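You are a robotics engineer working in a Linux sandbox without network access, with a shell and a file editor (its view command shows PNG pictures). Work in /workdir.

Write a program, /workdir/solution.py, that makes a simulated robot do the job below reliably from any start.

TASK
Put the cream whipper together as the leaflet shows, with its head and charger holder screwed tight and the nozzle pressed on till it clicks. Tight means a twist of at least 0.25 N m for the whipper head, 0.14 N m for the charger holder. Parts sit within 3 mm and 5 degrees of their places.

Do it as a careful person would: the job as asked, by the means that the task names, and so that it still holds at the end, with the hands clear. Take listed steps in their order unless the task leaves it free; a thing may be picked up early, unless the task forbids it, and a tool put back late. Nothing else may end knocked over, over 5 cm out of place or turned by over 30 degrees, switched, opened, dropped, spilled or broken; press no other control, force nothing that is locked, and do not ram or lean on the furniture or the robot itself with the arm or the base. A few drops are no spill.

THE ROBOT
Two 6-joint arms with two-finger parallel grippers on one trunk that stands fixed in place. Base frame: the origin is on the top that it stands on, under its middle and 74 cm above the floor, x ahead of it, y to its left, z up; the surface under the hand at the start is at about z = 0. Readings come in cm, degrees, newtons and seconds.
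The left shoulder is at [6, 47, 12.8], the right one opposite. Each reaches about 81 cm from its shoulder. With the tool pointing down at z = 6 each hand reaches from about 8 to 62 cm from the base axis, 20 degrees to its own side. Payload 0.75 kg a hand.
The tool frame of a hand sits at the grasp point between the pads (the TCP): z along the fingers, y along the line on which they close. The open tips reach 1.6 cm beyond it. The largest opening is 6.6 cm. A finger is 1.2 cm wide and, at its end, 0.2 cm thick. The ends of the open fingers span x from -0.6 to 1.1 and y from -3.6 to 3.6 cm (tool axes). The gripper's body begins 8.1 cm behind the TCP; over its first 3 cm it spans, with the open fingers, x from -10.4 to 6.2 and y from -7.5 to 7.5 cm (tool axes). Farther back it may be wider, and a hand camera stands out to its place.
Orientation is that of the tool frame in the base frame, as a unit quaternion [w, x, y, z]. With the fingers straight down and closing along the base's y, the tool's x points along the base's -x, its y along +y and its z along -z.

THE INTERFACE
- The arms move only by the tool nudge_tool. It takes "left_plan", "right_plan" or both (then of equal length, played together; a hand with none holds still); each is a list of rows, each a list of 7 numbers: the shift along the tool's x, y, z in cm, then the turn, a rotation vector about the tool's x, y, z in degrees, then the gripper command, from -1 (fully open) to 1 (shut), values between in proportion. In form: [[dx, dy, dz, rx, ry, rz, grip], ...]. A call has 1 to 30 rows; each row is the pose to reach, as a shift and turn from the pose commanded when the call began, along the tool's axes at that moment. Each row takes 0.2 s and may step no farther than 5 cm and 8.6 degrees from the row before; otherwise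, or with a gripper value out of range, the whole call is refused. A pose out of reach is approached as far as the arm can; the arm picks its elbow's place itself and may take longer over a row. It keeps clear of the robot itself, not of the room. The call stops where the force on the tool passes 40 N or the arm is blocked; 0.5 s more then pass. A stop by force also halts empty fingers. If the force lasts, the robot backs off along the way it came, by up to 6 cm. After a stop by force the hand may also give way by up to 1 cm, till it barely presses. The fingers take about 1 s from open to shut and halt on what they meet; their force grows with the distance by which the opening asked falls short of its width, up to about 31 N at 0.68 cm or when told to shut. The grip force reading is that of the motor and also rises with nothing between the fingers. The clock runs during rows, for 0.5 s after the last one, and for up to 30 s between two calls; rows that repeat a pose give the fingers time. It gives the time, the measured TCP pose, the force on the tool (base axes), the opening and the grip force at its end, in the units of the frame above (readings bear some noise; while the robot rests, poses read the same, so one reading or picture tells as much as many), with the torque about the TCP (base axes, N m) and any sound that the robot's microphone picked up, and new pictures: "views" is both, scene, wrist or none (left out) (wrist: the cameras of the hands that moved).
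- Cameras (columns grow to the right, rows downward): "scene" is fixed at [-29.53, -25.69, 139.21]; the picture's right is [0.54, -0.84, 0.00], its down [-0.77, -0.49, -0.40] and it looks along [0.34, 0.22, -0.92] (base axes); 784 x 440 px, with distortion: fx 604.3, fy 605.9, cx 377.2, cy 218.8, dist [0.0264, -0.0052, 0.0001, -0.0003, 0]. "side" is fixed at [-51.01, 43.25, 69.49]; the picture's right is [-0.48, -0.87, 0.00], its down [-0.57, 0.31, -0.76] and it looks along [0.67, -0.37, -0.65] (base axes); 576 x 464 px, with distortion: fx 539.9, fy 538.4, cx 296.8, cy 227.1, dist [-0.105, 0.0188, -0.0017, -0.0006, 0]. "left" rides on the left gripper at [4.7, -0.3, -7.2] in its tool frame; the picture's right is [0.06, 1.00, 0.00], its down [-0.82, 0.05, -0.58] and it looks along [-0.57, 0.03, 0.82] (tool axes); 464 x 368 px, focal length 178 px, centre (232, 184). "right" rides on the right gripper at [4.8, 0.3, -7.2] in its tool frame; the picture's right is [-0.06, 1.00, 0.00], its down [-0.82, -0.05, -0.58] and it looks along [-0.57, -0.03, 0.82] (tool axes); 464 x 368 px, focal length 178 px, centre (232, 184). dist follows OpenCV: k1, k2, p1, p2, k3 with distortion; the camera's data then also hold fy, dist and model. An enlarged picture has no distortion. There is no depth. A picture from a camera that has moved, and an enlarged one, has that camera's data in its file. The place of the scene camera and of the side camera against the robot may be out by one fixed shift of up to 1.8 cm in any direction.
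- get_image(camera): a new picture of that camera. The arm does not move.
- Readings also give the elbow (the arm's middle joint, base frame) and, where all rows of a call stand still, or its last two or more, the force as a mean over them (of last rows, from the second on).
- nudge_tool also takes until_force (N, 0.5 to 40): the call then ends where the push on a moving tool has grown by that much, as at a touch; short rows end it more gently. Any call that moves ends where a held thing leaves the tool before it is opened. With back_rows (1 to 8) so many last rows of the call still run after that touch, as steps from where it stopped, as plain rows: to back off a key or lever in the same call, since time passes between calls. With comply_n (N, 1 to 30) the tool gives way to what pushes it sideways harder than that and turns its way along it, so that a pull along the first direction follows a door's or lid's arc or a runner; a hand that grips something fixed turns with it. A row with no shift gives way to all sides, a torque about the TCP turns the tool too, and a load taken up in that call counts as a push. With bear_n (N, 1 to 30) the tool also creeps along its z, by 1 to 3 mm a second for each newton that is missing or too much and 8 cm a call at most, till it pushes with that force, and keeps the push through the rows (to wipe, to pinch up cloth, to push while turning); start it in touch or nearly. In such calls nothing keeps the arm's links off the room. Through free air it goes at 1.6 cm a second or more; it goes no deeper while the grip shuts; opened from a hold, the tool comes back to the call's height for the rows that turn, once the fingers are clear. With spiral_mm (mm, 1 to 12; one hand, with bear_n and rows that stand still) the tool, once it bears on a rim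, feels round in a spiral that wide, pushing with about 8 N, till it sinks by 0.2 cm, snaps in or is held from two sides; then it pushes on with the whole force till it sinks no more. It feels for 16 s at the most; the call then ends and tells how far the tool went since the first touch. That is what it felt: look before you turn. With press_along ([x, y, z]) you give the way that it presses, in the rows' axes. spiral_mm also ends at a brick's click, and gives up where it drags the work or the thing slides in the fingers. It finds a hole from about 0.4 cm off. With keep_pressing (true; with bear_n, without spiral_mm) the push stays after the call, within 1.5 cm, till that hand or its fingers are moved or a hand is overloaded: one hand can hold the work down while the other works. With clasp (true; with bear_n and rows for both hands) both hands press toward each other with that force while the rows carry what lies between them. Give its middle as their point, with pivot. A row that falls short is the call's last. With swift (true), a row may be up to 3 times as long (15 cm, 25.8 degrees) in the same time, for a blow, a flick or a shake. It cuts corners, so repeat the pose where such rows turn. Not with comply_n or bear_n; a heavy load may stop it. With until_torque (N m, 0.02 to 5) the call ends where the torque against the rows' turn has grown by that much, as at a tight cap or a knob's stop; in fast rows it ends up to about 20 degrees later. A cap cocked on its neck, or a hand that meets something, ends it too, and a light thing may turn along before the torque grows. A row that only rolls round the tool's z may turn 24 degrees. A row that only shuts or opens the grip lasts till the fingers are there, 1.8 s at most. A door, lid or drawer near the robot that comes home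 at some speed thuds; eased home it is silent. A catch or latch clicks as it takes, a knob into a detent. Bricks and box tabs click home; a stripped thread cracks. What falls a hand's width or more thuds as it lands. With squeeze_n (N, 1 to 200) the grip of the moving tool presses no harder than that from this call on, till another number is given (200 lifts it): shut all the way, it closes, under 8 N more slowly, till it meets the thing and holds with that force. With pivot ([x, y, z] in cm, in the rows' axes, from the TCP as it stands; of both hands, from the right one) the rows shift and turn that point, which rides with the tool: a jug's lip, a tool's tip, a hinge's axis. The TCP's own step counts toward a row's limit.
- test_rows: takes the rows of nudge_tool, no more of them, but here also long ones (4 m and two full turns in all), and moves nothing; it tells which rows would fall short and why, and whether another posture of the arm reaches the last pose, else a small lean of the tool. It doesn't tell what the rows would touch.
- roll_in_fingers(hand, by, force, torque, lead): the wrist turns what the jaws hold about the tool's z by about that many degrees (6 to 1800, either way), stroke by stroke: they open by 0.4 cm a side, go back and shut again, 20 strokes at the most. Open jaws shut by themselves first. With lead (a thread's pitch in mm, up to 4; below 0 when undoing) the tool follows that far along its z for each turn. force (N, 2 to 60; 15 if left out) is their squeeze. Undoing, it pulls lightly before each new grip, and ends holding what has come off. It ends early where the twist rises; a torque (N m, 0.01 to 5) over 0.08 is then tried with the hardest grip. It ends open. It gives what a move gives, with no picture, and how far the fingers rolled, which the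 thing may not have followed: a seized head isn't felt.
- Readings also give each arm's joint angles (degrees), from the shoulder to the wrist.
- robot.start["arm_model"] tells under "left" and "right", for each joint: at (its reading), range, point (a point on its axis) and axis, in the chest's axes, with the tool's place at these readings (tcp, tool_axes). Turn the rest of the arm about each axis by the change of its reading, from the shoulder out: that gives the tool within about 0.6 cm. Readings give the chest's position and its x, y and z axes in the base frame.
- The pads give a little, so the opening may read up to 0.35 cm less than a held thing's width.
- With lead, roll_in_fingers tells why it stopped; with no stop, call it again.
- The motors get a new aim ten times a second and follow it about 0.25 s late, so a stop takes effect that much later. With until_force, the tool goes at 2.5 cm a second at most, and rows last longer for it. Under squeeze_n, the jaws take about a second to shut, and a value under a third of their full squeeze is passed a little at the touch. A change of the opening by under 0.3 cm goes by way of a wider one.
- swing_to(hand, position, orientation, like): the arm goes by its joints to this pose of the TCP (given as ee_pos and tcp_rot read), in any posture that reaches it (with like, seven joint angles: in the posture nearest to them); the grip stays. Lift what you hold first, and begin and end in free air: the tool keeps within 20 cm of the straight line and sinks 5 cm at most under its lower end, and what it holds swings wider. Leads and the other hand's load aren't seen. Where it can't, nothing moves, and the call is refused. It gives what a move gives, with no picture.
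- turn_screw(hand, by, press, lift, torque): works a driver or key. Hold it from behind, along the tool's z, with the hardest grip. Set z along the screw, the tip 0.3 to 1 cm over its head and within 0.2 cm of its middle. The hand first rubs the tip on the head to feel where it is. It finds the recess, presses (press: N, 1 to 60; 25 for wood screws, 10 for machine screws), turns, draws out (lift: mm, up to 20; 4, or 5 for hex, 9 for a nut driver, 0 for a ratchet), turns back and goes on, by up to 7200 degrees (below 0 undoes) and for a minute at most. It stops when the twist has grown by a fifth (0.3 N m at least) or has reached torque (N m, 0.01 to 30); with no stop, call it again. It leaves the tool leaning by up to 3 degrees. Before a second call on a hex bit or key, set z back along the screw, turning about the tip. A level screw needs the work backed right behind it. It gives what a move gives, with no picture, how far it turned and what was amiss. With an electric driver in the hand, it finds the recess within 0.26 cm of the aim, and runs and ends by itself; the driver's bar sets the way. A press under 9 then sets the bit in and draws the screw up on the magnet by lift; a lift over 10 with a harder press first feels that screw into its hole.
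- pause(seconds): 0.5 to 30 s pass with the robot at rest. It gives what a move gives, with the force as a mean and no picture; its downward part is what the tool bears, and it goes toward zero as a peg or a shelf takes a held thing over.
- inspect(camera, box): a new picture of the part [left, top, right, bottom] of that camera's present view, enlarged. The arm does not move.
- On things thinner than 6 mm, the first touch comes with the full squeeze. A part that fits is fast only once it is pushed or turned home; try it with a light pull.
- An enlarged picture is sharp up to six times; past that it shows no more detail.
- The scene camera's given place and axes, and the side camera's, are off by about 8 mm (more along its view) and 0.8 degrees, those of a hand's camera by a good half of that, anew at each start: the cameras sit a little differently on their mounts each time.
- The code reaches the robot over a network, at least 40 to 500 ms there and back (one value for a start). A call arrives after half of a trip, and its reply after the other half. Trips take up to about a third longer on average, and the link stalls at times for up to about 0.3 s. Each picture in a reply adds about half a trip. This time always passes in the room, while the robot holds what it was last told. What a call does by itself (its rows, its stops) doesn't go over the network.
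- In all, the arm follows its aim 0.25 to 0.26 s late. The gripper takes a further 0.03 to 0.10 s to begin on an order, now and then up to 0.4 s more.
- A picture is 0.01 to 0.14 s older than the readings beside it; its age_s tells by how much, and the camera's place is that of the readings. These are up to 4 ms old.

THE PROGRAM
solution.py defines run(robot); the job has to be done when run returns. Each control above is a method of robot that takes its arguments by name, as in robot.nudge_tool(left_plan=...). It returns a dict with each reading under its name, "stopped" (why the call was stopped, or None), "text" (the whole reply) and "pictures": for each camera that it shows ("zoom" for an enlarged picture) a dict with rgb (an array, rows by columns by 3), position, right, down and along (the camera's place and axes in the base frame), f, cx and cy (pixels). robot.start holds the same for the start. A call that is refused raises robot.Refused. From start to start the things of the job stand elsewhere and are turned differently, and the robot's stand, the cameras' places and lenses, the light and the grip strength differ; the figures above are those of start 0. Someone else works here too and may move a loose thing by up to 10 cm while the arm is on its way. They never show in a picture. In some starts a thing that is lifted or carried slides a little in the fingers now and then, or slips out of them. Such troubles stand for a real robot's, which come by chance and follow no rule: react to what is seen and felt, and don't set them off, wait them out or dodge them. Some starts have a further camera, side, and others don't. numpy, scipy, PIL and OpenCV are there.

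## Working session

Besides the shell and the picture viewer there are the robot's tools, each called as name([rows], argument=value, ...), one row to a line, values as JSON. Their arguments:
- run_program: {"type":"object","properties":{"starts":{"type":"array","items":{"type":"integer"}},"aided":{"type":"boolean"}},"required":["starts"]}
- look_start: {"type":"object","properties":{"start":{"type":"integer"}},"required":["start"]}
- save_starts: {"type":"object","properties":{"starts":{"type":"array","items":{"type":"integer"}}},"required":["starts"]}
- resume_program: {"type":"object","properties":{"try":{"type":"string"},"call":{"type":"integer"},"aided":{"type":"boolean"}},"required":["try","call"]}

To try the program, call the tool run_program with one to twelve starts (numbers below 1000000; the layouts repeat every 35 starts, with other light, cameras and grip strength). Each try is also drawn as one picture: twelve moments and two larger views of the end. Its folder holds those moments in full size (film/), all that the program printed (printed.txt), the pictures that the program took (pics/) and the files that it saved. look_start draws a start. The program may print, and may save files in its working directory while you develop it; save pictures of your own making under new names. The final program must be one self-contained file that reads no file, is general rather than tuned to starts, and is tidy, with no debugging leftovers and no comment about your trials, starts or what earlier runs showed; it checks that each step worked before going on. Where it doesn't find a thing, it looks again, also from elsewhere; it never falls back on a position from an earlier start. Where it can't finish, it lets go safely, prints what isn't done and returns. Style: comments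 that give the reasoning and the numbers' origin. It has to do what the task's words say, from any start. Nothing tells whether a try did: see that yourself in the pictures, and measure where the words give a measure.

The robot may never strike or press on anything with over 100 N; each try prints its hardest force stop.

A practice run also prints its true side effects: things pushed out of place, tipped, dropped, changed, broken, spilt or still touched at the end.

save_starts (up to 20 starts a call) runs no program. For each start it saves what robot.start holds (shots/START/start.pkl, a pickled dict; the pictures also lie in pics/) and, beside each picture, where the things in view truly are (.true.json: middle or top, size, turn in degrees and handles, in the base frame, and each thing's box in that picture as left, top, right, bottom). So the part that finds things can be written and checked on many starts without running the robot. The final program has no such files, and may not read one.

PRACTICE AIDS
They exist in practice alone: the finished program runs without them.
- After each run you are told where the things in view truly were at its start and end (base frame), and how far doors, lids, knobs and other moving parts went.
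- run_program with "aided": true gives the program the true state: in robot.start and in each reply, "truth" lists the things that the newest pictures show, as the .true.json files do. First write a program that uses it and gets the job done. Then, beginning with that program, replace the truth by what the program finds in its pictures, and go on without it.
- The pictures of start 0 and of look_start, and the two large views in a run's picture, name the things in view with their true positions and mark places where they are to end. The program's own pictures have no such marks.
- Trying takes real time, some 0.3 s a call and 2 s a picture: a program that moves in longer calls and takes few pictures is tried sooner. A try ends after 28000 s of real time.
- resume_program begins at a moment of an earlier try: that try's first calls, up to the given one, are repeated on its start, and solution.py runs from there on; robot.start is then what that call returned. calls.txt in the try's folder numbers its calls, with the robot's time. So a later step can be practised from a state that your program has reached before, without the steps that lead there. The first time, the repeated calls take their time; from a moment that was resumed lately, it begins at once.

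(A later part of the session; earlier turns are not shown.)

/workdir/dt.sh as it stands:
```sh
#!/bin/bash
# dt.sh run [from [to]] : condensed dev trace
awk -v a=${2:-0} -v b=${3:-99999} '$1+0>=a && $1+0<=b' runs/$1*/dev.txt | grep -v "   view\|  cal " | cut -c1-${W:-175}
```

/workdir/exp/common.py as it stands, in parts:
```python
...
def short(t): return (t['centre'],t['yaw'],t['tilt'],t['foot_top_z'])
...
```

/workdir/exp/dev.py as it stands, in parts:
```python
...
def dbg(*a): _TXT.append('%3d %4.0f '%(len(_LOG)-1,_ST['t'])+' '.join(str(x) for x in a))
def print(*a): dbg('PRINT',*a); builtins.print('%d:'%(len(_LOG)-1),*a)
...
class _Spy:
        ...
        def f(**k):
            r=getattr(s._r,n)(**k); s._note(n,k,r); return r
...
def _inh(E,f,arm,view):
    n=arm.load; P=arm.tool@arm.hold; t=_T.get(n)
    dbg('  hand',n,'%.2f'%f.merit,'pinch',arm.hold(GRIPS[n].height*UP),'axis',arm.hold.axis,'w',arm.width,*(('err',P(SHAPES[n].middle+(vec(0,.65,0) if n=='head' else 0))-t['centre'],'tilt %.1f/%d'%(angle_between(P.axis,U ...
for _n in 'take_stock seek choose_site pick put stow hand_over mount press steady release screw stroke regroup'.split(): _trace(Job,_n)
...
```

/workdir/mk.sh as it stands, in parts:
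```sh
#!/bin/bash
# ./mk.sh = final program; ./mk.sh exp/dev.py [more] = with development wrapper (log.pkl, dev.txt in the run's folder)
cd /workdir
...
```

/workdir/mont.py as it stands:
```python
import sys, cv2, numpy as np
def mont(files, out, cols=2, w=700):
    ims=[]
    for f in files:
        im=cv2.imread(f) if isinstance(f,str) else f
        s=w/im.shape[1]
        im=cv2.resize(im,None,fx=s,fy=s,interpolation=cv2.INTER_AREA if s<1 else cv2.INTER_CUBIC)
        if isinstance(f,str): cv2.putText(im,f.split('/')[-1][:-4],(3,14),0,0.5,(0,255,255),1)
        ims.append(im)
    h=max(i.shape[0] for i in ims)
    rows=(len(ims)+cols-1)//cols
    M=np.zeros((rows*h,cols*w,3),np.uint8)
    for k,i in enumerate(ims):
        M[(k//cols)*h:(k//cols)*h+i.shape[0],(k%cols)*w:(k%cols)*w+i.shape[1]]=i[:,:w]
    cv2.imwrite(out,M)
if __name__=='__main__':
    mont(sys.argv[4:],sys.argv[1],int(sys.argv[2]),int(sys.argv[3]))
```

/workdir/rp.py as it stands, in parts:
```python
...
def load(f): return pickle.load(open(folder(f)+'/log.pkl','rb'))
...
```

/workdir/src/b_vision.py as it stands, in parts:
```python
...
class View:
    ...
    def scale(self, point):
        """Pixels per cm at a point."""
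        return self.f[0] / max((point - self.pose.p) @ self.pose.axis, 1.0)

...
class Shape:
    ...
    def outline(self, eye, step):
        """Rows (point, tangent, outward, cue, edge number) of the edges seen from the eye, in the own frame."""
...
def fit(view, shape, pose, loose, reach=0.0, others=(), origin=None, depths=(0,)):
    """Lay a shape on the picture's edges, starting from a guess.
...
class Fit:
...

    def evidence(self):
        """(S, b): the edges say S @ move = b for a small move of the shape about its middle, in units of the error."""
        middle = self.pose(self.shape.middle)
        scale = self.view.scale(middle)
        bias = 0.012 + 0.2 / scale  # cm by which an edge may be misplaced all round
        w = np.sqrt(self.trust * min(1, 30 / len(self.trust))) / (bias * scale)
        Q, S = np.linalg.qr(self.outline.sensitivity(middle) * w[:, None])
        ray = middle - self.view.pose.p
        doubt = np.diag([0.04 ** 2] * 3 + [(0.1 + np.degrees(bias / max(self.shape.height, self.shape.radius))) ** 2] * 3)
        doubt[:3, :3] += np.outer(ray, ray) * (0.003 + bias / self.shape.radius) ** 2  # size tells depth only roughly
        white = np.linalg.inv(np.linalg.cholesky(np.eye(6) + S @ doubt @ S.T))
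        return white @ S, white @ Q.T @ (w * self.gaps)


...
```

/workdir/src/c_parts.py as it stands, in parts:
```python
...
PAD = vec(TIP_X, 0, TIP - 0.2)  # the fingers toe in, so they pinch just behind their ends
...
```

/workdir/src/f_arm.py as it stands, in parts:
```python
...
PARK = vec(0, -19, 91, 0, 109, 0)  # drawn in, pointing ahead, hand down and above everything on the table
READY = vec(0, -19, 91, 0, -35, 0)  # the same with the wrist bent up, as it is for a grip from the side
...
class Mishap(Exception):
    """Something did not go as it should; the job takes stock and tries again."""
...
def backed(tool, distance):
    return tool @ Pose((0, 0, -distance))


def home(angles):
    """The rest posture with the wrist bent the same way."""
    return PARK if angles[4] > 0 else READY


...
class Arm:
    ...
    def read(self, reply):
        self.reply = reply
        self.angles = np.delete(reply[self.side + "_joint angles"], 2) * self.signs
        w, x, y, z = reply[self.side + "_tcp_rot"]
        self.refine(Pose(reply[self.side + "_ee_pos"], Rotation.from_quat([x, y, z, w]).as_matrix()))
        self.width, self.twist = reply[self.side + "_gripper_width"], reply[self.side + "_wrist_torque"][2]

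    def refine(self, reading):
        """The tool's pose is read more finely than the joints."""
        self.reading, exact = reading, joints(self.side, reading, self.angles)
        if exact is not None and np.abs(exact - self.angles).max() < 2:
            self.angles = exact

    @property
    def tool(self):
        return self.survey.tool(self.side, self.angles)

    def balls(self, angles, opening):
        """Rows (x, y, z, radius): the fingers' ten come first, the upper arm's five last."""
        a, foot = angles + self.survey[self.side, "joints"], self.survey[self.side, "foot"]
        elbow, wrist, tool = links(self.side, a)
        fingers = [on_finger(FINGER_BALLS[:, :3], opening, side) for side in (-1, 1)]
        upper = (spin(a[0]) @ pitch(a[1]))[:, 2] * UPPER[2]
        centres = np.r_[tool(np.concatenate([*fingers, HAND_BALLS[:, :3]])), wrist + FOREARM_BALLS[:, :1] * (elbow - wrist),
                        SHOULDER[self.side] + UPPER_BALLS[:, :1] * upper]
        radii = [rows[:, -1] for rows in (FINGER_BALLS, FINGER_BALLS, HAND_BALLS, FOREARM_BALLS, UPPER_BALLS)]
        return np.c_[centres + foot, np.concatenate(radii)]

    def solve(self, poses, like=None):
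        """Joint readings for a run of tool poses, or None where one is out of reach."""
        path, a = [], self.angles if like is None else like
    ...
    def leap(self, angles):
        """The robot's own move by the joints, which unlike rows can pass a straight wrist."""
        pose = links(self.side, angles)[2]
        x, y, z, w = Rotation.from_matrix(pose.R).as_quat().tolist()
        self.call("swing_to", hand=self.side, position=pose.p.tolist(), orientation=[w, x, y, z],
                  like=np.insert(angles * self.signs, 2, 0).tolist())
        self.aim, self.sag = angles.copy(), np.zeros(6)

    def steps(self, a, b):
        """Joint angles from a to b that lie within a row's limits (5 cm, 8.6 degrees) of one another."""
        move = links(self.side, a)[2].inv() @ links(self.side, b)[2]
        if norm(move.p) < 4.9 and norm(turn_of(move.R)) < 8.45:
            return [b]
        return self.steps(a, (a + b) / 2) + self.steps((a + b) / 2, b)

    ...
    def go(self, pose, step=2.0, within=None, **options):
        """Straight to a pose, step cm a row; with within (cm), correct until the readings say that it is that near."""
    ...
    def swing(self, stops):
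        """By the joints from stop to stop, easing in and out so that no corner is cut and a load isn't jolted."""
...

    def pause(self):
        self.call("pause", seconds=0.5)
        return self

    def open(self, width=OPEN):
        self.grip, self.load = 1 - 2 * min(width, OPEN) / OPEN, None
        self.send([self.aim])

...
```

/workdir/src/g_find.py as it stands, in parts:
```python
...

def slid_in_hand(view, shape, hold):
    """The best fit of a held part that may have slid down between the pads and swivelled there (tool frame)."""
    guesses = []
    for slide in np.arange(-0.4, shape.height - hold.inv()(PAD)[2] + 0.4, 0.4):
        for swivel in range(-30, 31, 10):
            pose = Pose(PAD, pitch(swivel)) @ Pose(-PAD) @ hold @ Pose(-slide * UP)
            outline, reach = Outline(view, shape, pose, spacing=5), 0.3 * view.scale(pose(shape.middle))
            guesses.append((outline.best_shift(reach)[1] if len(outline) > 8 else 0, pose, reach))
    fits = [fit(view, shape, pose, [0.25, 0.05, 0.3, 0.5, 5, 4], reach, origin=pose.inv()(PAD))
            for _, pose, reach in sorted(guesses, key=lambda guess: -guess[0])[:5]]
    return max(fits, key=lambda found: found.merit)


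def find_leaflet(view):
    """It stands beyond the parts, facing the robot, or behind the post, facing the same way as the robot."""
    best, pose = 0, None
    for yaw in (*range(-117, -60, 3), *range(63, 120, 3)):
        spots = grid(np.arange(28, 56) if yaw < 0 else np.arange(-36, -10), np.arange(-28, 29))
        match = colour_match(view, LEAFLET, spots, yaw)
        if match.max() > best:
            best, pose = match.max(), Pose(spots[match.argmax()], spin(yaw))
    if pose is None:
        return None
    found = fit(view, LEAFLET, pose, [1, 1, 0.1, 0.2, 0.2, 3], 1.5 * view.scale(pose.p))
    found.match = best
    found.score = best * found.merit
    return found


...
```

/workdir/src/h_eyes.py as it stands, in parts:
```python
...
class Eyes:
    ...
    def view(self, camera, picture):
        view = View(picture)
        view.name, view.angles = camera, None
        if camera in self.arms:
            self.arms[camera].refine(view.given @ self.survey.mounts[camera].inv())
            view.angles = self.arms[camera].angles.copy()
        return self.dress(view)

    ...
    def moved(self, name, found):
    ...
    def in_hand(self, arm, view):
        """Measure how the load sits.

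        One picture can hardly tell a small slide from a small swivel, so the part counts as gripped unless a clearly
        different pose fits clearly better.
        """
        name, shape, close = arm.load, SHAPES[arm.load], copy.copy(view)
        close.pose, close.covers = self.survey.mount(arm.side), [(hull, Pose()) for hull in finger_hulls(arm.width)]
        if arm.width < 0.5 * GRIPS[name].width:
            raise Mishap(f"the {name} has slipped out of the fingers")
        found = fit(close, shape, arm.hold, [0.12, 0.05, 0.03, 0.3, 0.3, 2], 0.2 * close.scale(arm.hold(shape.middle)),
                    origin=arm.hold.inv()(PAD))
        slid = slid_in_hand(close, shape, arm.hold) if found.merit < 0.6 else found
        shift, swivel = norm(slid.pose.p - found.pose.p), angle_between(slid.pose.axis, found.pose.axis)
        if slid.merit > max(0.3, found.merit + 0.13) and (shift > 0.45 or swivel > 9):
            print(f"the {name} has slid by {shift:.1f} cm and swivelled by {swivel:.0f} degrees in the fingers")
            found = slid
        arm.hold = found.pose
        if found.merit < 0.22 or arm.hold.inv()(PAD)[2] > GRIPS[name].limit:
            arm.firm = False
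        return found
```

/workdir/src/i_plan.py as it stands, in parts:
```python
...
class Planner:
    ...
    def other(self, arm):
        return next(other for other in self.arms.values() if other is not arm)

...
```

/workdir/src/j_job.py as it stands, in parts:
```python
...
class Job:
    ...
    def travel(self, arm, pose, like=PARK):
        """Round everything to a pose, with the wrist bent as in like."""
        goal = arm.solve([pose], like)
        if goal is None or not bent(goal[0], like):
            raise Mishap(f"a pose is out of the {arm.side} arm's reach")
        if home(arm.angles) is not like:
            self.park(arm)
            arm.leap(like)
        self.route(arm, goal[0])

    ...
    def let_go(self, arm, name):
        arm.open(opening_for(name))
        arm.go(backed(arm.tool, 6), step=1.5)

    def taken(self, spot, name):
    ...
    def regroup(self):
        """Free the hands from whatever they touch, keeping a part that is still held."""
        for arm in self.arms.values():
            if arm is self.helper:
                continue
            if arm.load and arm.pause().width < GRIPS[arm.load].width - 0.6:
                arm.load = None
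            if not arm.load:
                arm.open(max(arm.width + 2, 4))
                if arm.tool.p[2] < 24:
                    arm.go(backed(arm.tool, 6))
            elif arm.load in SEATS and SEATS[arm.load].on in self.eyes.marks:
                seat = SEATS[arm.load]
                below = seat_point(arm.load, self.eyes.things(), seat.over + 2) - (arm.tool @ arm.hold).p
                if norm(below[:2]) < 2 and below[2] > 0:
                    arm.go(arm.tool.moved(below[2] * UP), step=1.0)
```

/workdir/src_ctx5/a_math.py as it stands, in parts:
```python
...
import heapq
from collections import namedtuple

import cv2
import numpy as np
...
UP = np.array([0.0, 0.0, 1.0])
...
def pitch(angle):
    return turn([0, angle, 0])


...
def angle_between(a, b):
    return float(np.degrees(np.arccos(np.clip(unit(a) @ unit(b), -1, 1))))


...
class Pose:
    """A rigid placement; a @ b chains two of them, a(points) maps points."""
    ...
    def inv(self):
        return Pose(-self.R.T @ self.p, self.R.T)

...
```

```bash
cd /workdir; cp -r src src_ctx6; python3 - <<'E'
import re
def sub(f,a,b):
    s=open(f).read(); assert s.count(a)==1,(f,a,s.count(a)); open(f,'w').write(s.replace(a,b))
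sub('src/b_vision.py','''    def evidence(self):''','''    @property
    def all_round(self):
        """Like merit, but low if the top, the sides or the bottom fail: a slim thing's sides fit at any height."""
        if not self.merit:
            return 0.0
        down = self.outline.normal[:, 1]
        parts = [max(self.trust[part].mean(), 0.02) if part.any() else 0.3 for part in (down < -0.6, abs(down) <= 0.6, down > 0.6)]
        return float(np.prod(parts) ** (1 / 3))

    def evidence(self):''')
s=open('src/g_find.py').read()
a=s.index('def slid_in_hand'); b=s.index('def find_leaflet')
s=s[:a]+'''def slid_in_hand(view, shape, hold):
    """The best fit of a held part that may have slid down between the pads and swivelled there (tool frame)."""
    guesses = [Pose(PAD, pitch(swivel)) @ Pose(-PAD) @ hold @ Pose(-slide * UP)
               for slide in np.arange(0, shape.height - hold.inv()(PAD)[2] + 0.1, 0.45) for swivel in range(-24, 25, 12)]
    fits = [fit(view, shape, pose, [0.15, 0.05, 0.25, 0.5, 5, 4], 0.3 * view.scale(pose(shape.middle)), origin=pose.inv()(PAD))
            for pose in guesses]
    return max(fits, key=lambda found: found.all_round, default=None)


'''+s[b:]
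open('src/g_find.py','w').write(s)
s=open('src/h_eyes.py').read()
a=s.index('        slid = slid_in_hand(close'); b=s.index('        arm.hold = found.pose')
s=s[:a]+'''        slid = found.all_round < 0.25 and slid_in_hand(close, shape, arm.hold)
        if slid and slid.all_round > max(0.33, 2 * found.all_round):
            print(f"the {name} has slid by {slid.pose.inv()(PAD)[2] - found.pose.inv()(PAD)[2]:.1f} cm and swivelled by "
                  f"{angle_between(slid.pose.axis, found.pose.axis):.0f} degrees in the fingers")
            found = slid
'''+s[b:]
open('src/h_eyes.py','w').write(s)
sub('src/f_arm.py','''    def steps(self, a, b):''','''    def flip(self):
        """From one rest posture to the other. The robot now and then finds no way, less often if the leap is short."""
        rest = READY if home(self.angles) is PARK else PARK
        self.swing([np.r_[rest[:4], -25 * np.sign(rest[4]), 0]])
        for bend in (25, 20, 30, 35):
            if home(self.angles) is not rest:
                with suppress(Mishap):
                    self.leap(np.r_[rest[:4], bend * np.sign(rest[4]), 0])
        if home(self.angles) is not rest:
            raise Mishap(f"the {self.side} wrist would not bend the other way")
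        self.swing([rest])

    def steps(self, a, b):''')
sub('src/a_math.py','from collections import namedtuple\n','from collections import namedtuple\nfrom contextlib import suppress\n')
sub('src/j_job.py','arm.leap(like)','arm.flip()')
sub('src/f_arm.py','''    def pause(self):''','''    def back_off(self):
        """Draw the fingers back from between things, as far as the arm can."""
        far = next((d for d in (6, 5, 4, 3) if self.solve([backed(self.tool, d)])), 0)
        self.go(backed(self.tool, far) if far else self.tool.moved(5 * UP), step=1.5)

    def pause(self):''')
sub('src/j_job.py','''        arm.go(backed(arm.tool, 6), step=1.5)
''','''        arm.back_off()
''')
sub('src/j_job.py','''                    arm.go(backed(arm.tool, 6))
''','''                    arm.back_off()
''')
sub('exp/dev.py',"dbg('  hand',n,'%.2f'%f.merit,","dbg('  hand',n,'%.2f/%.2f'%(f.merit,f.all_round),")
E
./mk.sh exp/dev.py; ./dt.sh 026_start6 260 330 | head -60;  ./dt.sh 026_start12 255 330 | head -50
```

```text
270  472   hand charger 0.59 pinch [ 0.23 -0.02  1.17] axis [-0.   -0.01 -1.  ] w 1.63 err [ 0.05 -0.15  0.01] tilt 1.2/1
271  474 >> mount right charger
272  481   TRUE charger in right moved [ 0.25  0.16 -0.01] tilt 1
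274  483 PRINT the charger has slid by 2.6 cm and swivelled by 17 degrees in the fingers
274  483   hand charger 0.74 pinch [ 0.26 -0.15  3.67] axis [ 0.28  0.03 -0.96] w 1.63 err [ 0.58 -0.02 -2.52] tilt 17.5/1
274  483 PRINT the charger does not sit firmly in the fingers
274  483 >> regroup
276  486 >> stow right
276  486 >> put right [ 28. -16.   0.]
278  492   hand charger 0.68 pinch [ 0.13 -0.    3.67] axis [ 0.29  0.01 -0.96] w 1.63 err [-0.03 -0.37 -2.51] tilt 1.2/17
281  497   TRUE charger at [ 28.9 -14.4   0.9] moved [ 28.47 -14.61  -1.17] tilt 91
283  498 PRINT the charger has moved by 3.3 cm
283  498   sight charger 0.47 [0.84 1.14] TILT91 fit-mark [ 0.03  0.06 -0.41] tilt 0.1 true z [-0.3, 2.1]
283  498 >> pick charger right lean 0 cost 0.1
288  504   sight charger 0.55 [0.77 0.93] TILT91 fit-mark [ 0.04  0.08 -0.46] tilt 0.2 true z [-0.3, 2.1]
291  507   sight charger 0.42 [0.34 0.33] TILT91 fit-mark [ 0.09  0.06 -0.32] tilt 1.1 true z [-0.3, 2.1]
297  514 PRINT the fingers closed to 0.0 cm, which is not the charger
297  514 >> regroup
300  518 >> pick charger right lean 0 cost 0.1
304  522   sight charger 0.51 [0.66 0.82] TILT91 fit-mark [ 0.03  0.06 -0.38] tilt 0.2 true z [-0.3, 2.1]
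307  525   sight charger 0.44 [0.28 0.33] TILT91 fit-mark [ 0.08 -0.01 -0.1 ] tilt 1.3 true z [-0.3, 2.1]
314  532 PRINT the fingers closed to 0.0 cm, which is not the charger
314  532 >> regroup
317  536 >> pick charger right lean 0 cost 0.1
321  540   sight charger 0.54 [0.68 0.78] TILT91 fit-mark [ 0.03  0.05 -0.36] tilt 0.1 true z [-0.3, 2.1]
324  543   sight charger 0.38 [0.34 0.35] TILT91 fit-mark [ 0.12  0.06 -0.36] tilt 1.3 true z [-0.3, 2.1]
261  600 PRINT the charger has slid by 3.7 cm and swivelled by 31 degrees in the fingers
261  600   hand charger 0.42 pinch [-0.94 -0.11  2.83] axis [ 0.52  0.02 -0.85] w 1.68 err [-0.65  0.71 -0.15] tilt 30.8/0
261  600 PRINT the charger does not sit firmly in the fingers
261  600 >> regroup
262  602 >> stow right
265  609   TRUE charger at [16.5  1.   0.9] moved [16.73  1.   -2.6 ] tilt 91
265  609 PRINT a pose is out of the right arm's reach
265  609 >> regroup
266  611 PRINT a pose is out of the right arm's reach
266  611 >> regroup
267  613 PRINT a pose is out of the right arm's reach
267  613 >> pick charger right lean 0 cost 0.1
271  620 PRINT the charger does not show where it should
271  620 >> regroup
273  625 >> pick charger right lean 0 cost 0.1
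277  631 PRINT the charger does not show where it should
277  631 >> regroup
279  636 >> pick charger right lean 0 cost 0.1
283  641 PRINT the charger does not show where it should
283  641 >> regroup
285  646 >> pick charger right lean 0 cost 0.1
289  652 PRINT the charger does not show where it should
289  652 >> regroup
291  657 >> pick charger right lean 0 cost 0.1
295  663   sight charger 0.28 [-0.86  0.52] TILT91 fit-mark [ 0.07  0.04 -0.15] tilt 1.4 true z [-0.2, 2.0]
298  668 PRINT the charger does not show where it should
298  668 >> regroup
300  672 >> pick charger right lean 0 cost 0.1
304  678 PRINT the charger does not show where it should
304  678 >> regroup
308  694 >> release
314  712 PRINT not done: charger in, holder on, holder tight, nozzle home
```

run_program(starts=[19,1,10,11,17,0], aided=true)

```text
start 19: the program ran to its end; ended at 681 s after 406 calls; force stops 0; side effects: whipper nozzle is still touched; picture: runs/027_start19/film.png
truly, at the start (base frame, cm): whipper bottle middle [23.7, -16.0, 6.7], turned 8.0 degrees; whipper gasket middle [27.5, -25.3, 0.6], turned -169.0 degrees; gas charger middle [6.9, -15.5, 3.3], turned -106.0 degrees; whipper head middle [34.5, -13.7, 2.2], turned -51.0 degrees; charger holder middle [26.6, 2.3, 3.6], turned -175.0 degrees; whipper nozzle middle [3.0, 7.4, 2.2], turned 106.0 degrees; charger block middle [11.0, -30.0, 1.6], turned 96.0 degrees
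truly, at the end (base frame, cm): whipper bottle middle [13.8, -3.9, 6.7], turned 22.0 degrees; whipper gasket middle [13.7, -3.9, 13.4], turned -139.0 degrees; gas charger middle [15.0, -4.6, 18.1], turned -137.0 degrees; whipper head middle [14.1, -3.3, 14.1], turned -30.0 degrees; charger holder middle [15.0, -4.6, 18.7], turned -106.0 degrees; whipper nozzle middle [3.0, 7.5, 9.5], turned 106.0 degrees; leaflet middle [-17.1, 0.4, 13.3], turned 92.0 degrees; charger block middle [11.0, -30.0, 1.6], turned 96.0 degrees
41: the right arm builds the whipper at [14. -4.]
390: the right arm has no free way
392: the right arm has no free way
394: the right arm has no free way
396: the right arm has no free way
398: the right arm has no free way
400: the right arm has no free way
402: the right arm has no free way
404: the right arm has no free way
406: the right arm has no free way
406: not done: nozzle home
cpu 59 calls 407 time 681

start 1: the program ran to its end; ended at 883 s after 458 calls; force stops 0; side effects: none; picture: runs/027_start1/film.png
truly, at the start (base frame, cm): whipper bottle middle [9.1, 13.2, 6.7], turned -127.0 degrees; whipper gasket middle [13.4, -3.0, 0.6], turned 26.0 degrees; gas charger middle [19.2, -25.2, 3.3], turned -78.0 degrees; whipper head middle [24.2, 10.1, 2.2], turned 123.0 degrees; charger holder middle [29.5, 23.5, 3.6], turned -65.0 degrees; whipper nozzle middle [6.9, -15.6, 2.2], turned -89.0 degrees; charger block middle [6.0, -25.0, 1.6], turned 96.0 degrees
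truly, at the end (base frame, cm): whipper bottle middle [9.1, 13.8, 6.7], turned -131.0 degrees; whipper gasket middle [9.0, 13.8, 13.4], turned 5.0 degrees; gas charger middle [8.3, 15.0, 18.1], turned 160.0 degrees; whipper head middle [8.6, 13.5, 14.1], turned 127.0 degrees; charger holder middle [8.3, 14.9, 18.7], turned -107.0 degrees; whipper nozzle middle [10.2, 12.3, 17.1], turned 135.0 degrees
17: the left arm builds the whipper at [ 9. 13.]
458: the whipper is together
cpu 54 calls 459 time 883

start 10: the program ran to its end; ended at 819 s after 439 calls; force stops 0; side effects: none; picture: runs/027_start10/film.png
truly, at the start (base frame, cm): whipper bottle middle [2.1, -10.2, 6.7], turned 73.0 degrees; whipper gasket middle [18.9, -2.2, 0.6], turned 68.0 degrees; gas charger middle [7.8, -0.9, 3.3], turned -117.0 degrees; whipper head middle [4.9, -29.2, 2.2], turned 36.0 degrees; charger holder middle [9.6, -19.5, 3.6], turned 18.0 degrees; whipper nozzle middle [14.4, -28.2, 2.2], turned 78.0 degrees; leaflet middle [39.8, -15.1, 13.3], turned -79.0 degrees; espresso cup middle [46.0, 26.0, 2.8], turned -90.0 degrees
truly, at the end (base frame, cm): whipper bottle middle [26.0, -26.3, 6.7], turned 45.0 degrees; whipper gasket middle [26.0, -26.4, 13.4], turned 37.0 degrees; gas charger middle [27.0, -27.2, 18.1], turned -86.0 degrees; whipper head middle [26.4, -25.8, 14.1], turned -43.0 degrees; charger holder middle [26.9, -27.2, 18.7], turned -3.0 degrees; whipper nozzle middle [24.6, -25.0, 17.2], turned -30.0 degrees; leaflet middle [39.8, -15.1, 13.3], turned -79.0 degrees
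41: the right arm builds the whipper at [ 26. -26.]
439: the whipper is together
cpu 53 calls 440 time 819

start 11: the program ran to its end; ended at 1141 s after 566 calls; force stops 0; side effects: whipper nozzle is still touched; picture: runs/027_start11/film.png
truly, at the start (base frame, cm): whipper bottle middle [3.5, -31.0, 6.7], turned 95.0 degrees; whipper gasket middle [19.5, -18.8, 0.6], turned 109.0 degrees; gas charger middle [8.3, -5.9, 3.3], turned -79.0 degrees; whipper head middle [-2.0, -13.2, 2.2], turned -174.0 degrees; charger holder middle [23.4, -35.2, 3.6], turned 98.0 degrees; whipper nozzle middle [18.0, -3.1, 2.2], turned 156.0 degrees; leaflet middle [41.2, -9.0, 13.3], turned -95.0 degrees; espresso cup middle [51.0, 21.0, 2.8], turned -90.0 degrees
truly, at the end (base frame, cm): whipper bottle middle [8.2, -26.6, 6.7], turned 82.0 degrees; whipper gasket middle [8.2, -26.6, 13.4], turned 142.0 degrees; gas charger middle [7.5, -25.5, 18.1], turned -94.0 degrees; whipper head middle [7.7, -26.9, 14.1], turned 123.0 degrees; charger holder middle [7.5, -25.5, 18.7], turned 166.0 degrees; whipper nozzle middle [29.8, -47.3, 30.8], turned 77.0 degrees
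39: the right arm builds the whipper at [  8. -26.]
457: the nozzle stopped 0.5 cm above its seat
472: the nozzle stopped 0.7 cm above its seat
484: the nozzle stopped 0.7 cm above its seat
495: the nozzle stopped 0.6 cm above its seat
508: the nozzle stopped 0.6 cm above its seat
524: the nozzle stopped 0.6 cm above its seat
540: the nozzle stopped 0.6 cm above its seat
556: the nozzle stopped 0.6 cm above its seat
566: not done: nozzle home
cpu 77 calls 567 time 1140

start 17: the program ran to its end; ended at 802 s after 446 calls; force stops 0; side effects: none; picture: runs/027_start17/film.png
truly, at the start (base frame, cm): whipper bottle middle [8.8, 7.6, 6.7], turned 170.0 degrees; whipper gasket middle [17.8, 16.5, 0.6], turned 29.0 degrees; gas charger middle [9.6, 18.7, 3.3], turned 136.0 degrees; whipper head middle [13.3, -7.2, 2.2], turned -132.0 degrees; charger holder middle [15.3, -15.7, 3.6], turned 76.0 degrees; whipper nozzle middle [-3.6, 12.1, 2.2], turned -123.0 degrees; leaflet middle [35.3, -2.5, 13.3], turned -84.0 degrees; espresso cup middle [51.0, 41.0, 2.8], turned -90.0 degrees; charger block middle [19.0, 30.0, 1.6], turned -84.0 degrees
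truly, at the end (base frame, cm): whipper bottle middle [9.2, 8.1, 6.7], turned 165.0 degrees; whipper gasket middle [9.1, 8.0, 13.4], turned 108.0 degrees; gas charger middle [7.9, 8.3, 18.1], turned -2.0 degrees; whipper head middle [9.1, 7.5, 14.1], turned 171.0 degrees; charger holder middle [7.8, 8.3, 18.7], turned 54.0 degrees; whipper nozzle middle [10.9, 7.8, 17.1], turned 40.0 degrees; espresso cup middle [51.0, 41.0, 2.8], turned -90.0 degrees; charger block middle [19.0, 30.0, 1.6], turned -84.0 degrees
19: the left arm builds the whipper at [9. 8.]
69: the head stopped 0.5 cm above its seat
446: the whipper is together
cpu 55 calls 447 time 802

start 0: the program ran to its end; ended at 1052 s after 599 calls; force stops 0; side effects: none; picture: runs/027_start0/film.png
truly, at the start (base frame, cm): whipper bottle middle [8.6, 9.9, 6.7], turned 1.0 degrees; whipper gasket middle [-3.2, 28.9, 0.6], turned -168.0 degrees; gas charger middle [18.4, 30.9, 3.3], turned 87.0 degrees; whipper head middle [-0.8, -19.5, 2.2], turned -41.0 degrees; charger holder middle [9.8, -3.1, 3.6], turned -84.0 degrees; whipper nozzle middle [-9.5, -0.7, 2.2], turned -45.0 degrees; espresso cup middle [46.0, 36.0, 2.8], turned -90.0 degrees; charger block middle [14.0, 25.0, 1.6], turned -84.0 degrees
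truly, at the end (base frame, cm): whipper bottle middle [5.0, 25.7, 6.7], turned -2.0 degrees; whipper gasket middle [5.0, 25.6, 13.4], turned -112.0 degrees; gas charger middle [6.0, 24.8, 18.1], turned -20.0 degrees; whipper head middle [5.4, 26.2, 14.1], turned -39.0 degrees; charger holder middle [6.1, 24.8, 18.7], turned -101.0 degrees; whipper nozzle middle [3.3, 25.3, 17.5], turned -79.0 degrees; espresso cup middle [46.0, 36.0, 2.8], turned -90.0 degrees; charger block middle [14.0, 25.0, 1.6], turned -84.0 degrees
48: the left arm builds the whipper at [ 6. 26.]
87: the left arm did not follow
103: the left arm did not follow
120: the left arm did not follow
168: the head stopped 0.5 cm above its seat
185: the head stopped 0.5 cm above its seat
214: the bottle does not show where it should
567: the nozzle stopped 0.8 cm above its seat
573: the nozzle has slid by 0.8 cm and swivelled by 6 degrees in the fingers
588: the nozzle does not show where it should
599: not done: nozzle home
cpu 88 calls 600 time 1052
```

```bash
cd /workdir; ./dt.sh 027_start19 370 395; echo; ./dt.sh 027_start11 425 475; echo;  ./dt.sh 027_start17 55 85; grep -h TRUE runs/027*/dev.txt | wc -l
```

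```text
375  647   sight nozzle 0.53 [ 0.39 -0.26] fit-mark [-0.03  0.   -0.12] tilt 0.8 true z [0.0, 4.4]
389  659   hand nozzle 0.48/0.41 pinch [ 0.39 -0.02  1.22] axis [ 0.25 -0.   -0.97] w 1.38 err [ 0.29 -0.19 -0.04] tilt 0.6/1
390  660 >> steady
390  660 PRINT the right arm has no free way
390  660 >> regroup
392  662 >> steady
392  662 PRINT the right arm has no free way
392  662 >> regroup
394  665 >> steady
394  665 PRINT the right arm has no free way
394  665 >> regroup

425  901   sight nozzle 0.52 [-0.2  -0.02] fit-mark [-0.01 -0.03  0.05] tilt 0.2 true z [0.0, 4.4]
427  904   sight nozzle 0.43 [-0.22 -0.02] fit-mark [-0.01  0.02 -0.02] tilt 0.3 true z [0.0, 4.4]
433  912   hand nozzle 0.36/0.36 pinch [0.29 0.01 1.41] axis [-0.26 -0.   -0.97] w 1.31 err [-0.17 -0.05  0.04] tilt 0.4/0
434  915 >> steady
435  922   TRUE nozzle in right moved [-0.07  0.32 -0.21] tilt 12
442  940   sight bottle 0.83 [0.05 0.33] fit-mark [-0.04  0.01 -0.  ] tilt 0.3 true z [0.0, 13.4]
444  942   sight bottle 0.75 [0.1  0.26] fit-mark [-0.03  0.01  0.  ] tilt 0.3 true z [0.0, 13.4]
448  950   TRUE gasket at [  8.2 -26.6  13.4] moved [-0.1 -0.5  0. ] tilt 0
448  950 >> mount right nozzle
449  957   TRUE nozzle in right moved [ 0.11 -0.3   0.19] tilt 5
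451  961   hand nozzle 0.46/0.49 pinch [0.32 0.09 1.4 ] axis [-0.26 -0.04 -0.96] w 1.31 err [-0.3  -0.03  0.05] tilt 2.0/1
453  963   hand nozzle 0.40/0.41 pinch [0.33 0.08 1.39] axis [-0.26 -0.05 -0.96] w 1.31 err [-0.3  -0.05  0.1 ] tilt 0.2/3
453  963   sight head 0.52 [-0.25  0.07]y2 fit-mark [ 0.01 -0.01  0.06] tilt 0.9 true z [11.9, 16.3]
454  966   TRUE bottle at [  8.2 -26.6   6.7] moved [ 0.  -0.5  0. ] tilt 0
457  970 PRINT the nozzle stopped 0.5 cm above its seat
457  970 >> regroup
458  972   TRUE nozzle in right moved [ 0.23  0.04 -0.01] tilt 8
459  973 >> steady
459  973 >> mount right nozzle
461  975   hand nozzle 0.32/0.27 pinch [0.17 0.06 1.38] axis [-0.26 -0.06 -0.96] w 1.32 err [-0.39  0.11  0.03] tilt 0.7/8
464  979   hand nozzle 0.39/0.33 pinch [0.16 0.05 1.39] axis [-0.26 -0.06 -0.96] w 1.32 err [-0.31  0.13  0.01] tilt 0.1/8
464  979   sight head 0.52 [-0.23  0.03]y2 fit-mark [0.01 0.   0.04] tilt 0.8 true z [11.9, 16.3]
472  991 PRINT the nozzle stopped 0.7 cm above its seat
472  991 >> regroup
474  994 >> steady
474  994 >> mount right nozzle

 55  136   sight head 0.74 [-0.03  0.01]y1 fit-mark [ 0.03 -0.03 -0.12] tilt 0.1 true z [0.0, 4.4]
 60  142   hand head 0.57/0.51 pinch [0.3  0.02 1.42] axis [ 0. -0. -1.] w 5.69 err [ 0.    0.07 -0.03] tilt 1.0/1
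 61  145 >> mount left head
 63  150   hand head 0.52/0.47 pinch [0.28 0.   1.42] axis [ 0.01 -0.   -1.  ] w 5.69 err [-0.15 -0.01 -0.04] tilt 0.9/1
 66  153   hand head 0.49/0.45 pinch [0.28 0.   1.42] axis [ 0.01  0.   -1.  ] w 5.69 err [-0.17 -0.   -0.07] tilt 0.2/1
 66  153   sight gasket 0.67 [-0.12 -0.01] TILT9 fit-mark [0.   0.01 0.08] tilt 0.6 true z [12.6, 14.7]
 69  157 PRINT the head stopped 0.5 cm above its seat
 69  157 >> regroup
 72  160 >> mount left head
 74  163   hand head 0.47/0.40 pinch [ 0.29 -0.    1.43] axis [ 0.02  0.   -1.  ] w 5.69 err [-0.16 -0.01 -0.04] tilt 0.6/1
 76  164   hand head 0.50/0.43 pinch [0.28 0.   1.43] axis [ 0.03  0.   -1.  ] w 5.69 err [-0.1  -0.04 -0.01] tilt 0.9/1
 76  164   sight gasket 0.69 [-0.07  0.02] TILT10 fit-mark [0.   0.   0.12] tilt 0.7 true z [12.6, 14.8]
 80  171   TRUE gasket at [ 8.9  7.8 13.8] moved [0.  0.  0.1] tilt 13
 82  172   sight head 0.66 [-0.12  0.09]y1 fit-mark [-0.05 -0.12 -0.26] tilt 0.5 true z [12.8, 17.2]
 82  172   short 0.31
 82  172 >> screw head
 82  172 >> steady
96
```

```bash
cd /workdir; ./dt.sh 027_start0 40 225; echo ...; ./dt.sh 027_start0 535 600
```

```text
 40  109   hand bottle 0.48/0.46 pinch [0.34 0.01 1.28] axis [ 0.01 -0.01 -1.  ] w 4.75 err [ 0.58  0.12 -0.02] tilt 0.5/1
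 41  111 >> put left [ 6. 26.  0.]
 43  117   hand bottle 0.53/0.53 pinch [0.33 0.01 1.31] axis [ 0.01 -0.01 -1.  ] w 4.75 err [ 0.53  0.17 -0.03] tilt 0.4/0
 48  125   sight bottle 0.64 [0.59 0.29] fit-mark [-0.11 -0.   -0.1 ] tilt 0.1 true z [0.0, 13.4]
 48  125 PRINT the left arm builds the whipper at [ 6. 26.]
 48  125 >> pick gasket left lean 15 cost 0.5
 52  133   sight gasket 0.92 [0.63 0.33] fit-mark [-0.04  0.01 -0.19] tilt 0.0 true z [0.0, 1.1]
 55  137   sight gasket 0.89 [0.68 0.34] fit-mark [ 0.03  0.02 -0.05] tilt 0.4 true z [0.0, 1.1]
 61  143   hand gasket 0.86/0.87 pinch [ 0.39 -0.01  1.14] axis [ 0.27 -0.   -0.96] w 4.57 err [ 0.72  0.31 -0.07] tilt 0.2/1
 62  146 >> mount left gasket
 63  151   TRUE gasket in left moved [ 0.54 -0.52  0.18] tilt 1
 64  151   hand gasket 0.58/0.58 pinch [ 0.4  -0.    1.18] axis [ 0.27 -0.01 -0.96] w 4.57 err [ 0.6   0.3  -0.08] tilt 0.6/1
 66  155   hand gasket 0.59/0.59 pinch [0.39 0.01 1.2 ] axis [ 0.27 -0.01 -0.96] w 4.57 err [ 0.67  0.28 -0.08] tilt 0.3/1
 66  155   sight bottle 0.82 [0.61 0.33] fit-mark [ 0.03  0.02 -0.08] tilt 0.2 true z [0.0, 13.4]
 73  163   sight gasket 0.69 [0.66 0.33] fit-mark [-0.03 -0.01 -0.1 ] tilt 0.2 true z [12.8, 13.9]
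 73  163   short 0.32
 73  163 >> pick head left lean 30 cost 3.0
 79  180   sight head 0.52 [0.57 0.27]y2 fit-mark [0.05 0.06 0.12] tilt 0.5 true z [0.0, 4.4]
 84  185   sight head 0.47 [0.61 0.3 ]y3 fit-mark [0.02 0.01 0.07] tilt 0.8 true z [0.0, 4.4]
 86  189 REPLY out of reach
 87  190 PRINT the left arm did not follow
 87  190 >> regroup
 90  194 >> pick head left lean 30 cost 2.9
 94  199   sight head 0.51 [0.57 0.2 ]y3 fit-mark [0.03 0.08 0.12] tilt 0.6 true z [0.0, 4.4]
 97  202   sight head 0.47 [0.58 0.29]y3 fit-mark [0.02 0.   0.04] tilt 0.8 true z [0.0, 4.4]
102  209 REPLY out of reach
103  210 PRINT the left arm did not follow
103  210 >> regroup
106  213 >> pick head left lean 30 cost 2.9
110  218   sight head 0.52 [0.57 0.3 ]y3 fit-mark [0.02 0.02 0.06] tilt 0.6 true z [0.0, 4.4]
115  224   sight head 0.46 [0.59 0.3 ]y3 fit-mark [0.02 0.   0.04] tilt 0.7 true z [0.0, 4.4]
119  229 REPLY out of reach
120  230 PRINT the left arm did not follow
120  230 >> regroup
123  234 >> pick head left lean 30 cost 2.9
127  239   sight head 0.50 [0.58 0.32]y3 fit-mark [0.01 0.01 0.04] tilt 0.5 true z [0.0, 4.4]
131  243   sight head 0.47 [0.61 0.33]y3 fit-mark [ 0.02 -0.02  0.01] tilt 0.7 true z [0.0, 4.4]
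150  263   hand head 0.33/0.31 pinch [0.51 0.03 1.56] axis [-0.49 -0.01 -0.87] w 5.71 err [ 0.63  0.3  -0.01] tilt 0.7/2
151  265 >> mount left head
152  273   TRUE head in left moved [0.22 0.05 0.52] tilt 4
153  280   TRUE head in left moved [ 0.21 -0.12 -0.04] tilt 3
155  283   hand head 0.25/0.22 pinch [ 0.77 -0.    1.6 ] axis [-0.5  -0.01 -0.87] w 5.71 err [0.67 0.57 0.39] tilt 1.7/3
159  289   hand head 0.23/0.19 pinch [ 0.76 -0.01  1.6 ] axis [-0.49 -0.01 -0.87] w 5.71 err [0.66 0.48 0.42] tilt 0.2/4
159  289   sight gasket 0.66 [0.71 0.28] fit-mark [ 0.01 -0.04 -0.1 ] tilt 1.0 true z [12.8, 13.9]
168  302 PRINT the head stopped 0.5 cm above its seat
168  302 >> regroup
169  303   TRUE gasket at [ 5.3 25.2 13.4] moved [ 0.  -0.5  0. ] tilt 2
170  304   TRUE gasket at [ 5.2 25.9 13.4] moved [-0.1  0.7  0. ] tilt 0
171  305 >> mount left head
173  308   hand head 0.26/0.22 pinch [0.76 0.01 1.65] axis [-0.48 -0.02 -0.87] w 5.72 err [0.58 0.44 0.36] tilt 0.7/3
176  312   hand head 0.27/0.25 pinch [ 0.75 -0.01  1.74] axis [-0.48  0.   -0.88] w 5.72 err [0.59 0.42 0.33] tilt 1.8/3
176  312   sight gasket 0.63 [0.72 0.23] fit-mark [ 0.01 -0.03 -0.1 ] tilt 0.6 true z [12.8, 13.9]
185  322 PRINT the head stopped 0.5 cm above its seat
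185  322 >> regroup
186  324   TRUE gasket at [ 5.1 25.3 13.4] moved [-0.1 -0.6  0. ] tilt 2
188  326 >> mount left head
190  328   hand head 0.31/0.31 pinch [ 0.72 -0.01  1.75] axis [-0.48  0.01 -0.88] w 5.73 err [0.62 0.44 0.28] tilt 0.1/3
192  330   hand head 0.31/0.30 pinch [0.72 0.02 1.83] axis [-0.48 -0.   -0.88] w 5.73 err [0.6  0.42 0.14] tilt 0.5/3
192  330   sight gasket 0.64 [0.71 0.32] fit-mark [ 0.01 -0.03 -0.1 ] tilt 1.0 true z [12.8, 13.9]
202  341   TRUE head at [ 5.5 26.2 15. ] moved [ 5.04 26.59 14.13] tilt 0
204  343   sight head 0.55 [0.75 0.24]y2 fit-mark [0.03 0.02 0.05] tilt 0.8 true z [12.8, 17.2]
204  343   short 0.33
204  343 >> screw head
204  343 >> steady
214  375 PRINT the bottle does not show where it should
214  375 >> regroup
217  379 >> screw head
217  379 >> steady
223  386   sight bottle 0.46 [0.36 0.96] fit-mark [0.17 0.67 0.  ] tilt 0.5 true z [0.0, 13.4]
225  388   sight bottle 0.48 [ 1.08 -0.51] fit-mark [-0.08  0.05 -0.  ] tilt 0.2 true z [0.0, 13.4]
...
538  953   sight nozzle 0.65 [0.73 0.3 ] fit-mark [-0.03  0.02  0.03] tilt 0.3 true z [0.0, 4.4]
541  956   sight nozzle 0.62 [0.74 0.3 ] fit-mark [ 0.    0.01 -0.08] tilt 0.4 true z [0.0, 4.4]
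555  970   hand nozzle 0.39/0.40 pinch [ 0.48 -0.    1.51] axis [ 0.5   0.01 -0.86] w 1.37 err [0.66 0.3  0.25] tilt 0.8/0
556  972 >> steady
556  972 >> mount left nozzle
557  979   TRUE nozzle in left moved [0.2  0.27 0.5 ] tilt 29
558  984   TRUE nozzle in left moved [ 0.07  0.08 -0.28] tilt 2
559  984   hand nozzle 0.30/0.31 pinch [ 0.46 -0.05  1.56] axis [ 0.5   0.02 -0.87] w 1.34 err [0.64 0.41 0.28] tilt 0.4/2
563  988   hand nozzle 0.45/0.40 pinch [ 0.41 -0.13  1.58] axis [ 0.51  0.06 -0.86] w 1.34 err [0.67 0.46 0.3 ] tilt 2.3/1
563  988   sight head 0.70 [0.73 0.28]y1 fit-mark [ 0.02 -0.02 -0.2 ] tilt 0.2 true z [11.9, 16.3]
567  994 PRINT the nozzle stopped 0.8 cm above its seat
567  994 >> regroup
568  995   TRUE nozzle in left moved [-0.14 -0.07 -0.19] tilt 5
569  996 >> steady
569  996 >> mount left nozzle
571  998   hand nozzle 0.32/0.28 pinch [ 0.61 -0.08  1.61] axis [ 0.5   0.08 -0.86] w 1.31 err [0.95 0.21 0.29] tilt 2.0/7
573  999 PRINT the nozzle has slid by 0.8 cm and swivelled by 6 degrees in the fingers
573  999   hand nozzle 0.47/0.46 pinch [0.1  0.06 2.25] axis [ 0.59  0.06 -0.8 ] w 1.31 err [ 0.73  0.16 -0.51] tilt 6.4/7
573  999   sight head 0.71 [0.72 0.27]y1 fit-mark [ 0.02 -0.03 -0.17] tilt 0.2 true z [11.9, 16.3]
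580 1008 >> press left
581 1009   TRUE nozzle in left moved [0.38 0.09 0.13] tilt 22
582 1010   TRUE nozzle in left moved [ 0.29 -0.02 -0.07] tilt 34
583 1012   TRUE bottle at [ 4.9 25.8  6.8] moved [-0.5  0.1  0.1] tilt 1
583 1012   TRUE charger at [ 5.7 25.1 18.2] moved [-0.4  0.3  0.1] tilt 1
583 1012   TRUE nozzle in left moved [ 0.33  0.04 -0.23] tilt 47
584 1013 REPLY ['heard: snap']
584 1013   TRUE gasket at [ 4.7 26.1 13.5] moved [-0.4  0.3  0.1] tilt 3
584 1013   TRUE charger at [ 5.7 25.6 18.3] moved [0.  0.5 0.1] tilt 3
584 1013   TRUE holder at [ 5.7 25.6 18.9] moved [-0.3  0.5  0. ] tilt 3
584 1013   TRUE nozzle in left moved [ 0.37  0.01 -0.17] tilt 69
586 1015 REPLY ['heard: pop']
586 1015   TRUE nozzle at [ 3.  25.9 17.6] moved [ 2.2  25.27 16.1 ] tilt 43
588 1016 PRINT the nozzle does not show where it should
588 1016 >> regroup
591 1028   TRUE charger at [ 5.9 25.1 18.2] moved [ 0.2 -0.5 -0.1] tilt 1
591 1028   TRUE holder at [ 6.  25.2 18.8] moved [ 0.3 -0.4 -0.1] tilt 1
592 1034   TRUE nozzle at [ 3.3 25.5 17.6] moved [ 0.3 -0.4  0. ] tilt 44
593 1036 >> release
594 1037   TRUE gasket at [ 5.  25.6 13.4] moved [ 0.3 -0.5 -0.1] tilt 0
599 1052 PRINT not done: nozzle home
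```

```bash
cd /workdir; python3 - <<'E'
from rp import *
L=load('027_start0')
for i in [85,86,87]+list(range(132,150,3))+list(range(541,555,2)):
    r=L[i][2]; print(i,L[i][0],r.get('left_joint angles'),r.get('left_ee_pos'),r.get('left_force'),[l[:200] for l in r['text'].split('\n') if 'reach' in l or 'note' in l or 'short' in l])
print(L[86][2]['text'][:900])
E
python3 rp.py 027_start0 84 131 150 155 159 541 555 559 563 573 588
```

```text
85 nudge_tool [93.4, 43.9, 0.0, 57.6, 7.4, 52.0, -16.1] [0.24, -16.2, 6.48] [-0.8, 3.7, -1.0] []
86 nudge_tool [93.5, 53.1, 0.0, 48.9, 7.4, 51.1, -15.7] [0.0, -18.74, 2.09] [1.6, 16.8, 1.7] ["left hand out of reach, approached as far as the arm can: row 6 (row 6: the arm would meet the robot's body; short by 0.5 cm and 0.0 degrees)"]
87 swing_to [93.4, 53.5, 0.0, 48.9, 7.3, 51.1, -15.6] [0.16, -18.68, 1.7] [0.0, -0.5, 3.8] []
132 nudge_tool [93.2, 44.0, 0.0, 57.6, 7.5, 52.0, -16.0] [0.46, -16.24, 6.5] [0.9, 15.0, -0.4] []
135 nudge_tool [93.2, 44.0, 0.0, 58.1, 7.6, 51.7, -16.0] [0.44, -16.11, 6.24] [-1.6, -16.2, -0.9] []
138 nudge_tool [93.2, 43.9, 0.0, 58.1, 7.7, 51.5, -16.1] [0.42, -16.15, 6.33] [-1.0, -15.5, -1.0] []
141 nudge_tool [93.5, 53.8, 0.0, 47.8, 7.5, 51.5, -15.5] [-0.05, -18.96, 2.06] [1.0, 16.8, 1.8] []
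144 nudge_tool [93.4, 54.0, 0.0, 47.6, 7.3, 51.4, -15.3] [0.02, -19.02, 1.95] [0.3, -11.3, 0.0] []
147 nudge_tool [93.4, 54.0, 0.0, 47.6, 7.3, 51.4, -15.3] [0.03, -19.0, 1.93] [0.5, -8.4, 0.4] []
541 get_image None None None []
543 nudge_tool [120.1, 45.7, 0.0, 54.4, -25.8, 98.4, -59.7] [-11.23, 0.16, 7.17] [6.3, 11.2, -0.2] []
545 nudge_tool [118.4, 45.4, 0.0, 62.0, -26.0, 90.9, -58.4] [-9.43, 0.19, 3.65] [-8.4, -16.0, -2.6] []
547 nudge_tool [118.4, 45.3, 0.0, 61.3, -26.3, 91.6, -58.1] [-9.41, 0.02, 4.12] [4.8, 9.5, -0.8] []
549 nudge_tool [118.4, 45.3, 0.0, 61.4, -26.0, 91.4, -58.4] [-9.45, 0.11, 3.98] [1.1, 2.7, 1.2] []
551 nudge_tool [118.4, 45.3, 0.0, 61.6, -26.4, 91.1, -58.3] [-9.37, 0.02, 3.9] [1.7, 1.0, 1.9] []
553 nudge_tool [118.5, 45.4, 0.0, 61.6, -26.1, 91.2, -58.2] [-9.44, 0.1, 3.84] [1.2, 0.6, 3.3] []
time: 189.3
left_ee_pos: [0.0, -18.74, 2.09]
left_tcp_rot: [0.144, 0.774, 0.586, -0.191]
left_force: [1.6, 16.8, 1.7]
left_wrist_torque: [-0.2, 0.07, 0.01]
left_gripper_width: 6.58
left_finger_force: 0.1
left_joint angles: [93.5, 53.1, 0.0, 48.9, 7.4, 51.1, -15.7]
left_elbow: [4.6, 19.47, 25.99]
left hand out of reach, approached as far as the arm can: row 6 (row 6: the arm would meet the robot's body; short by 0.5 cm and 0.0 degrees)
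right_ee_pos: [29.75, -46.99, 32.85]
right_tcp_rot: [0.002, -0.003, 1.0, 0.008]
right_force: [-0.5, -0.2, -0.8]
right_wrist_torque: [0.01, -0.03, 0.02]
right_gripper_width: 6.58
right_finger_force: 0.0
right_joint angles: [-0.7, -20.0, 0.0, 90.9, 0.9, 109.0, -0.8]
right_elbow: [1.65, -46.79, 43.27]
left joints allow a turn about the tool's z of: [160.0, -190.0]
chest position: [-0.01, 0.01, 12.79]
chest axes: [[1.0, 0.0, 0.0], [0.0, 1.0, 0.0], [0.0, 0.0, 1.
```

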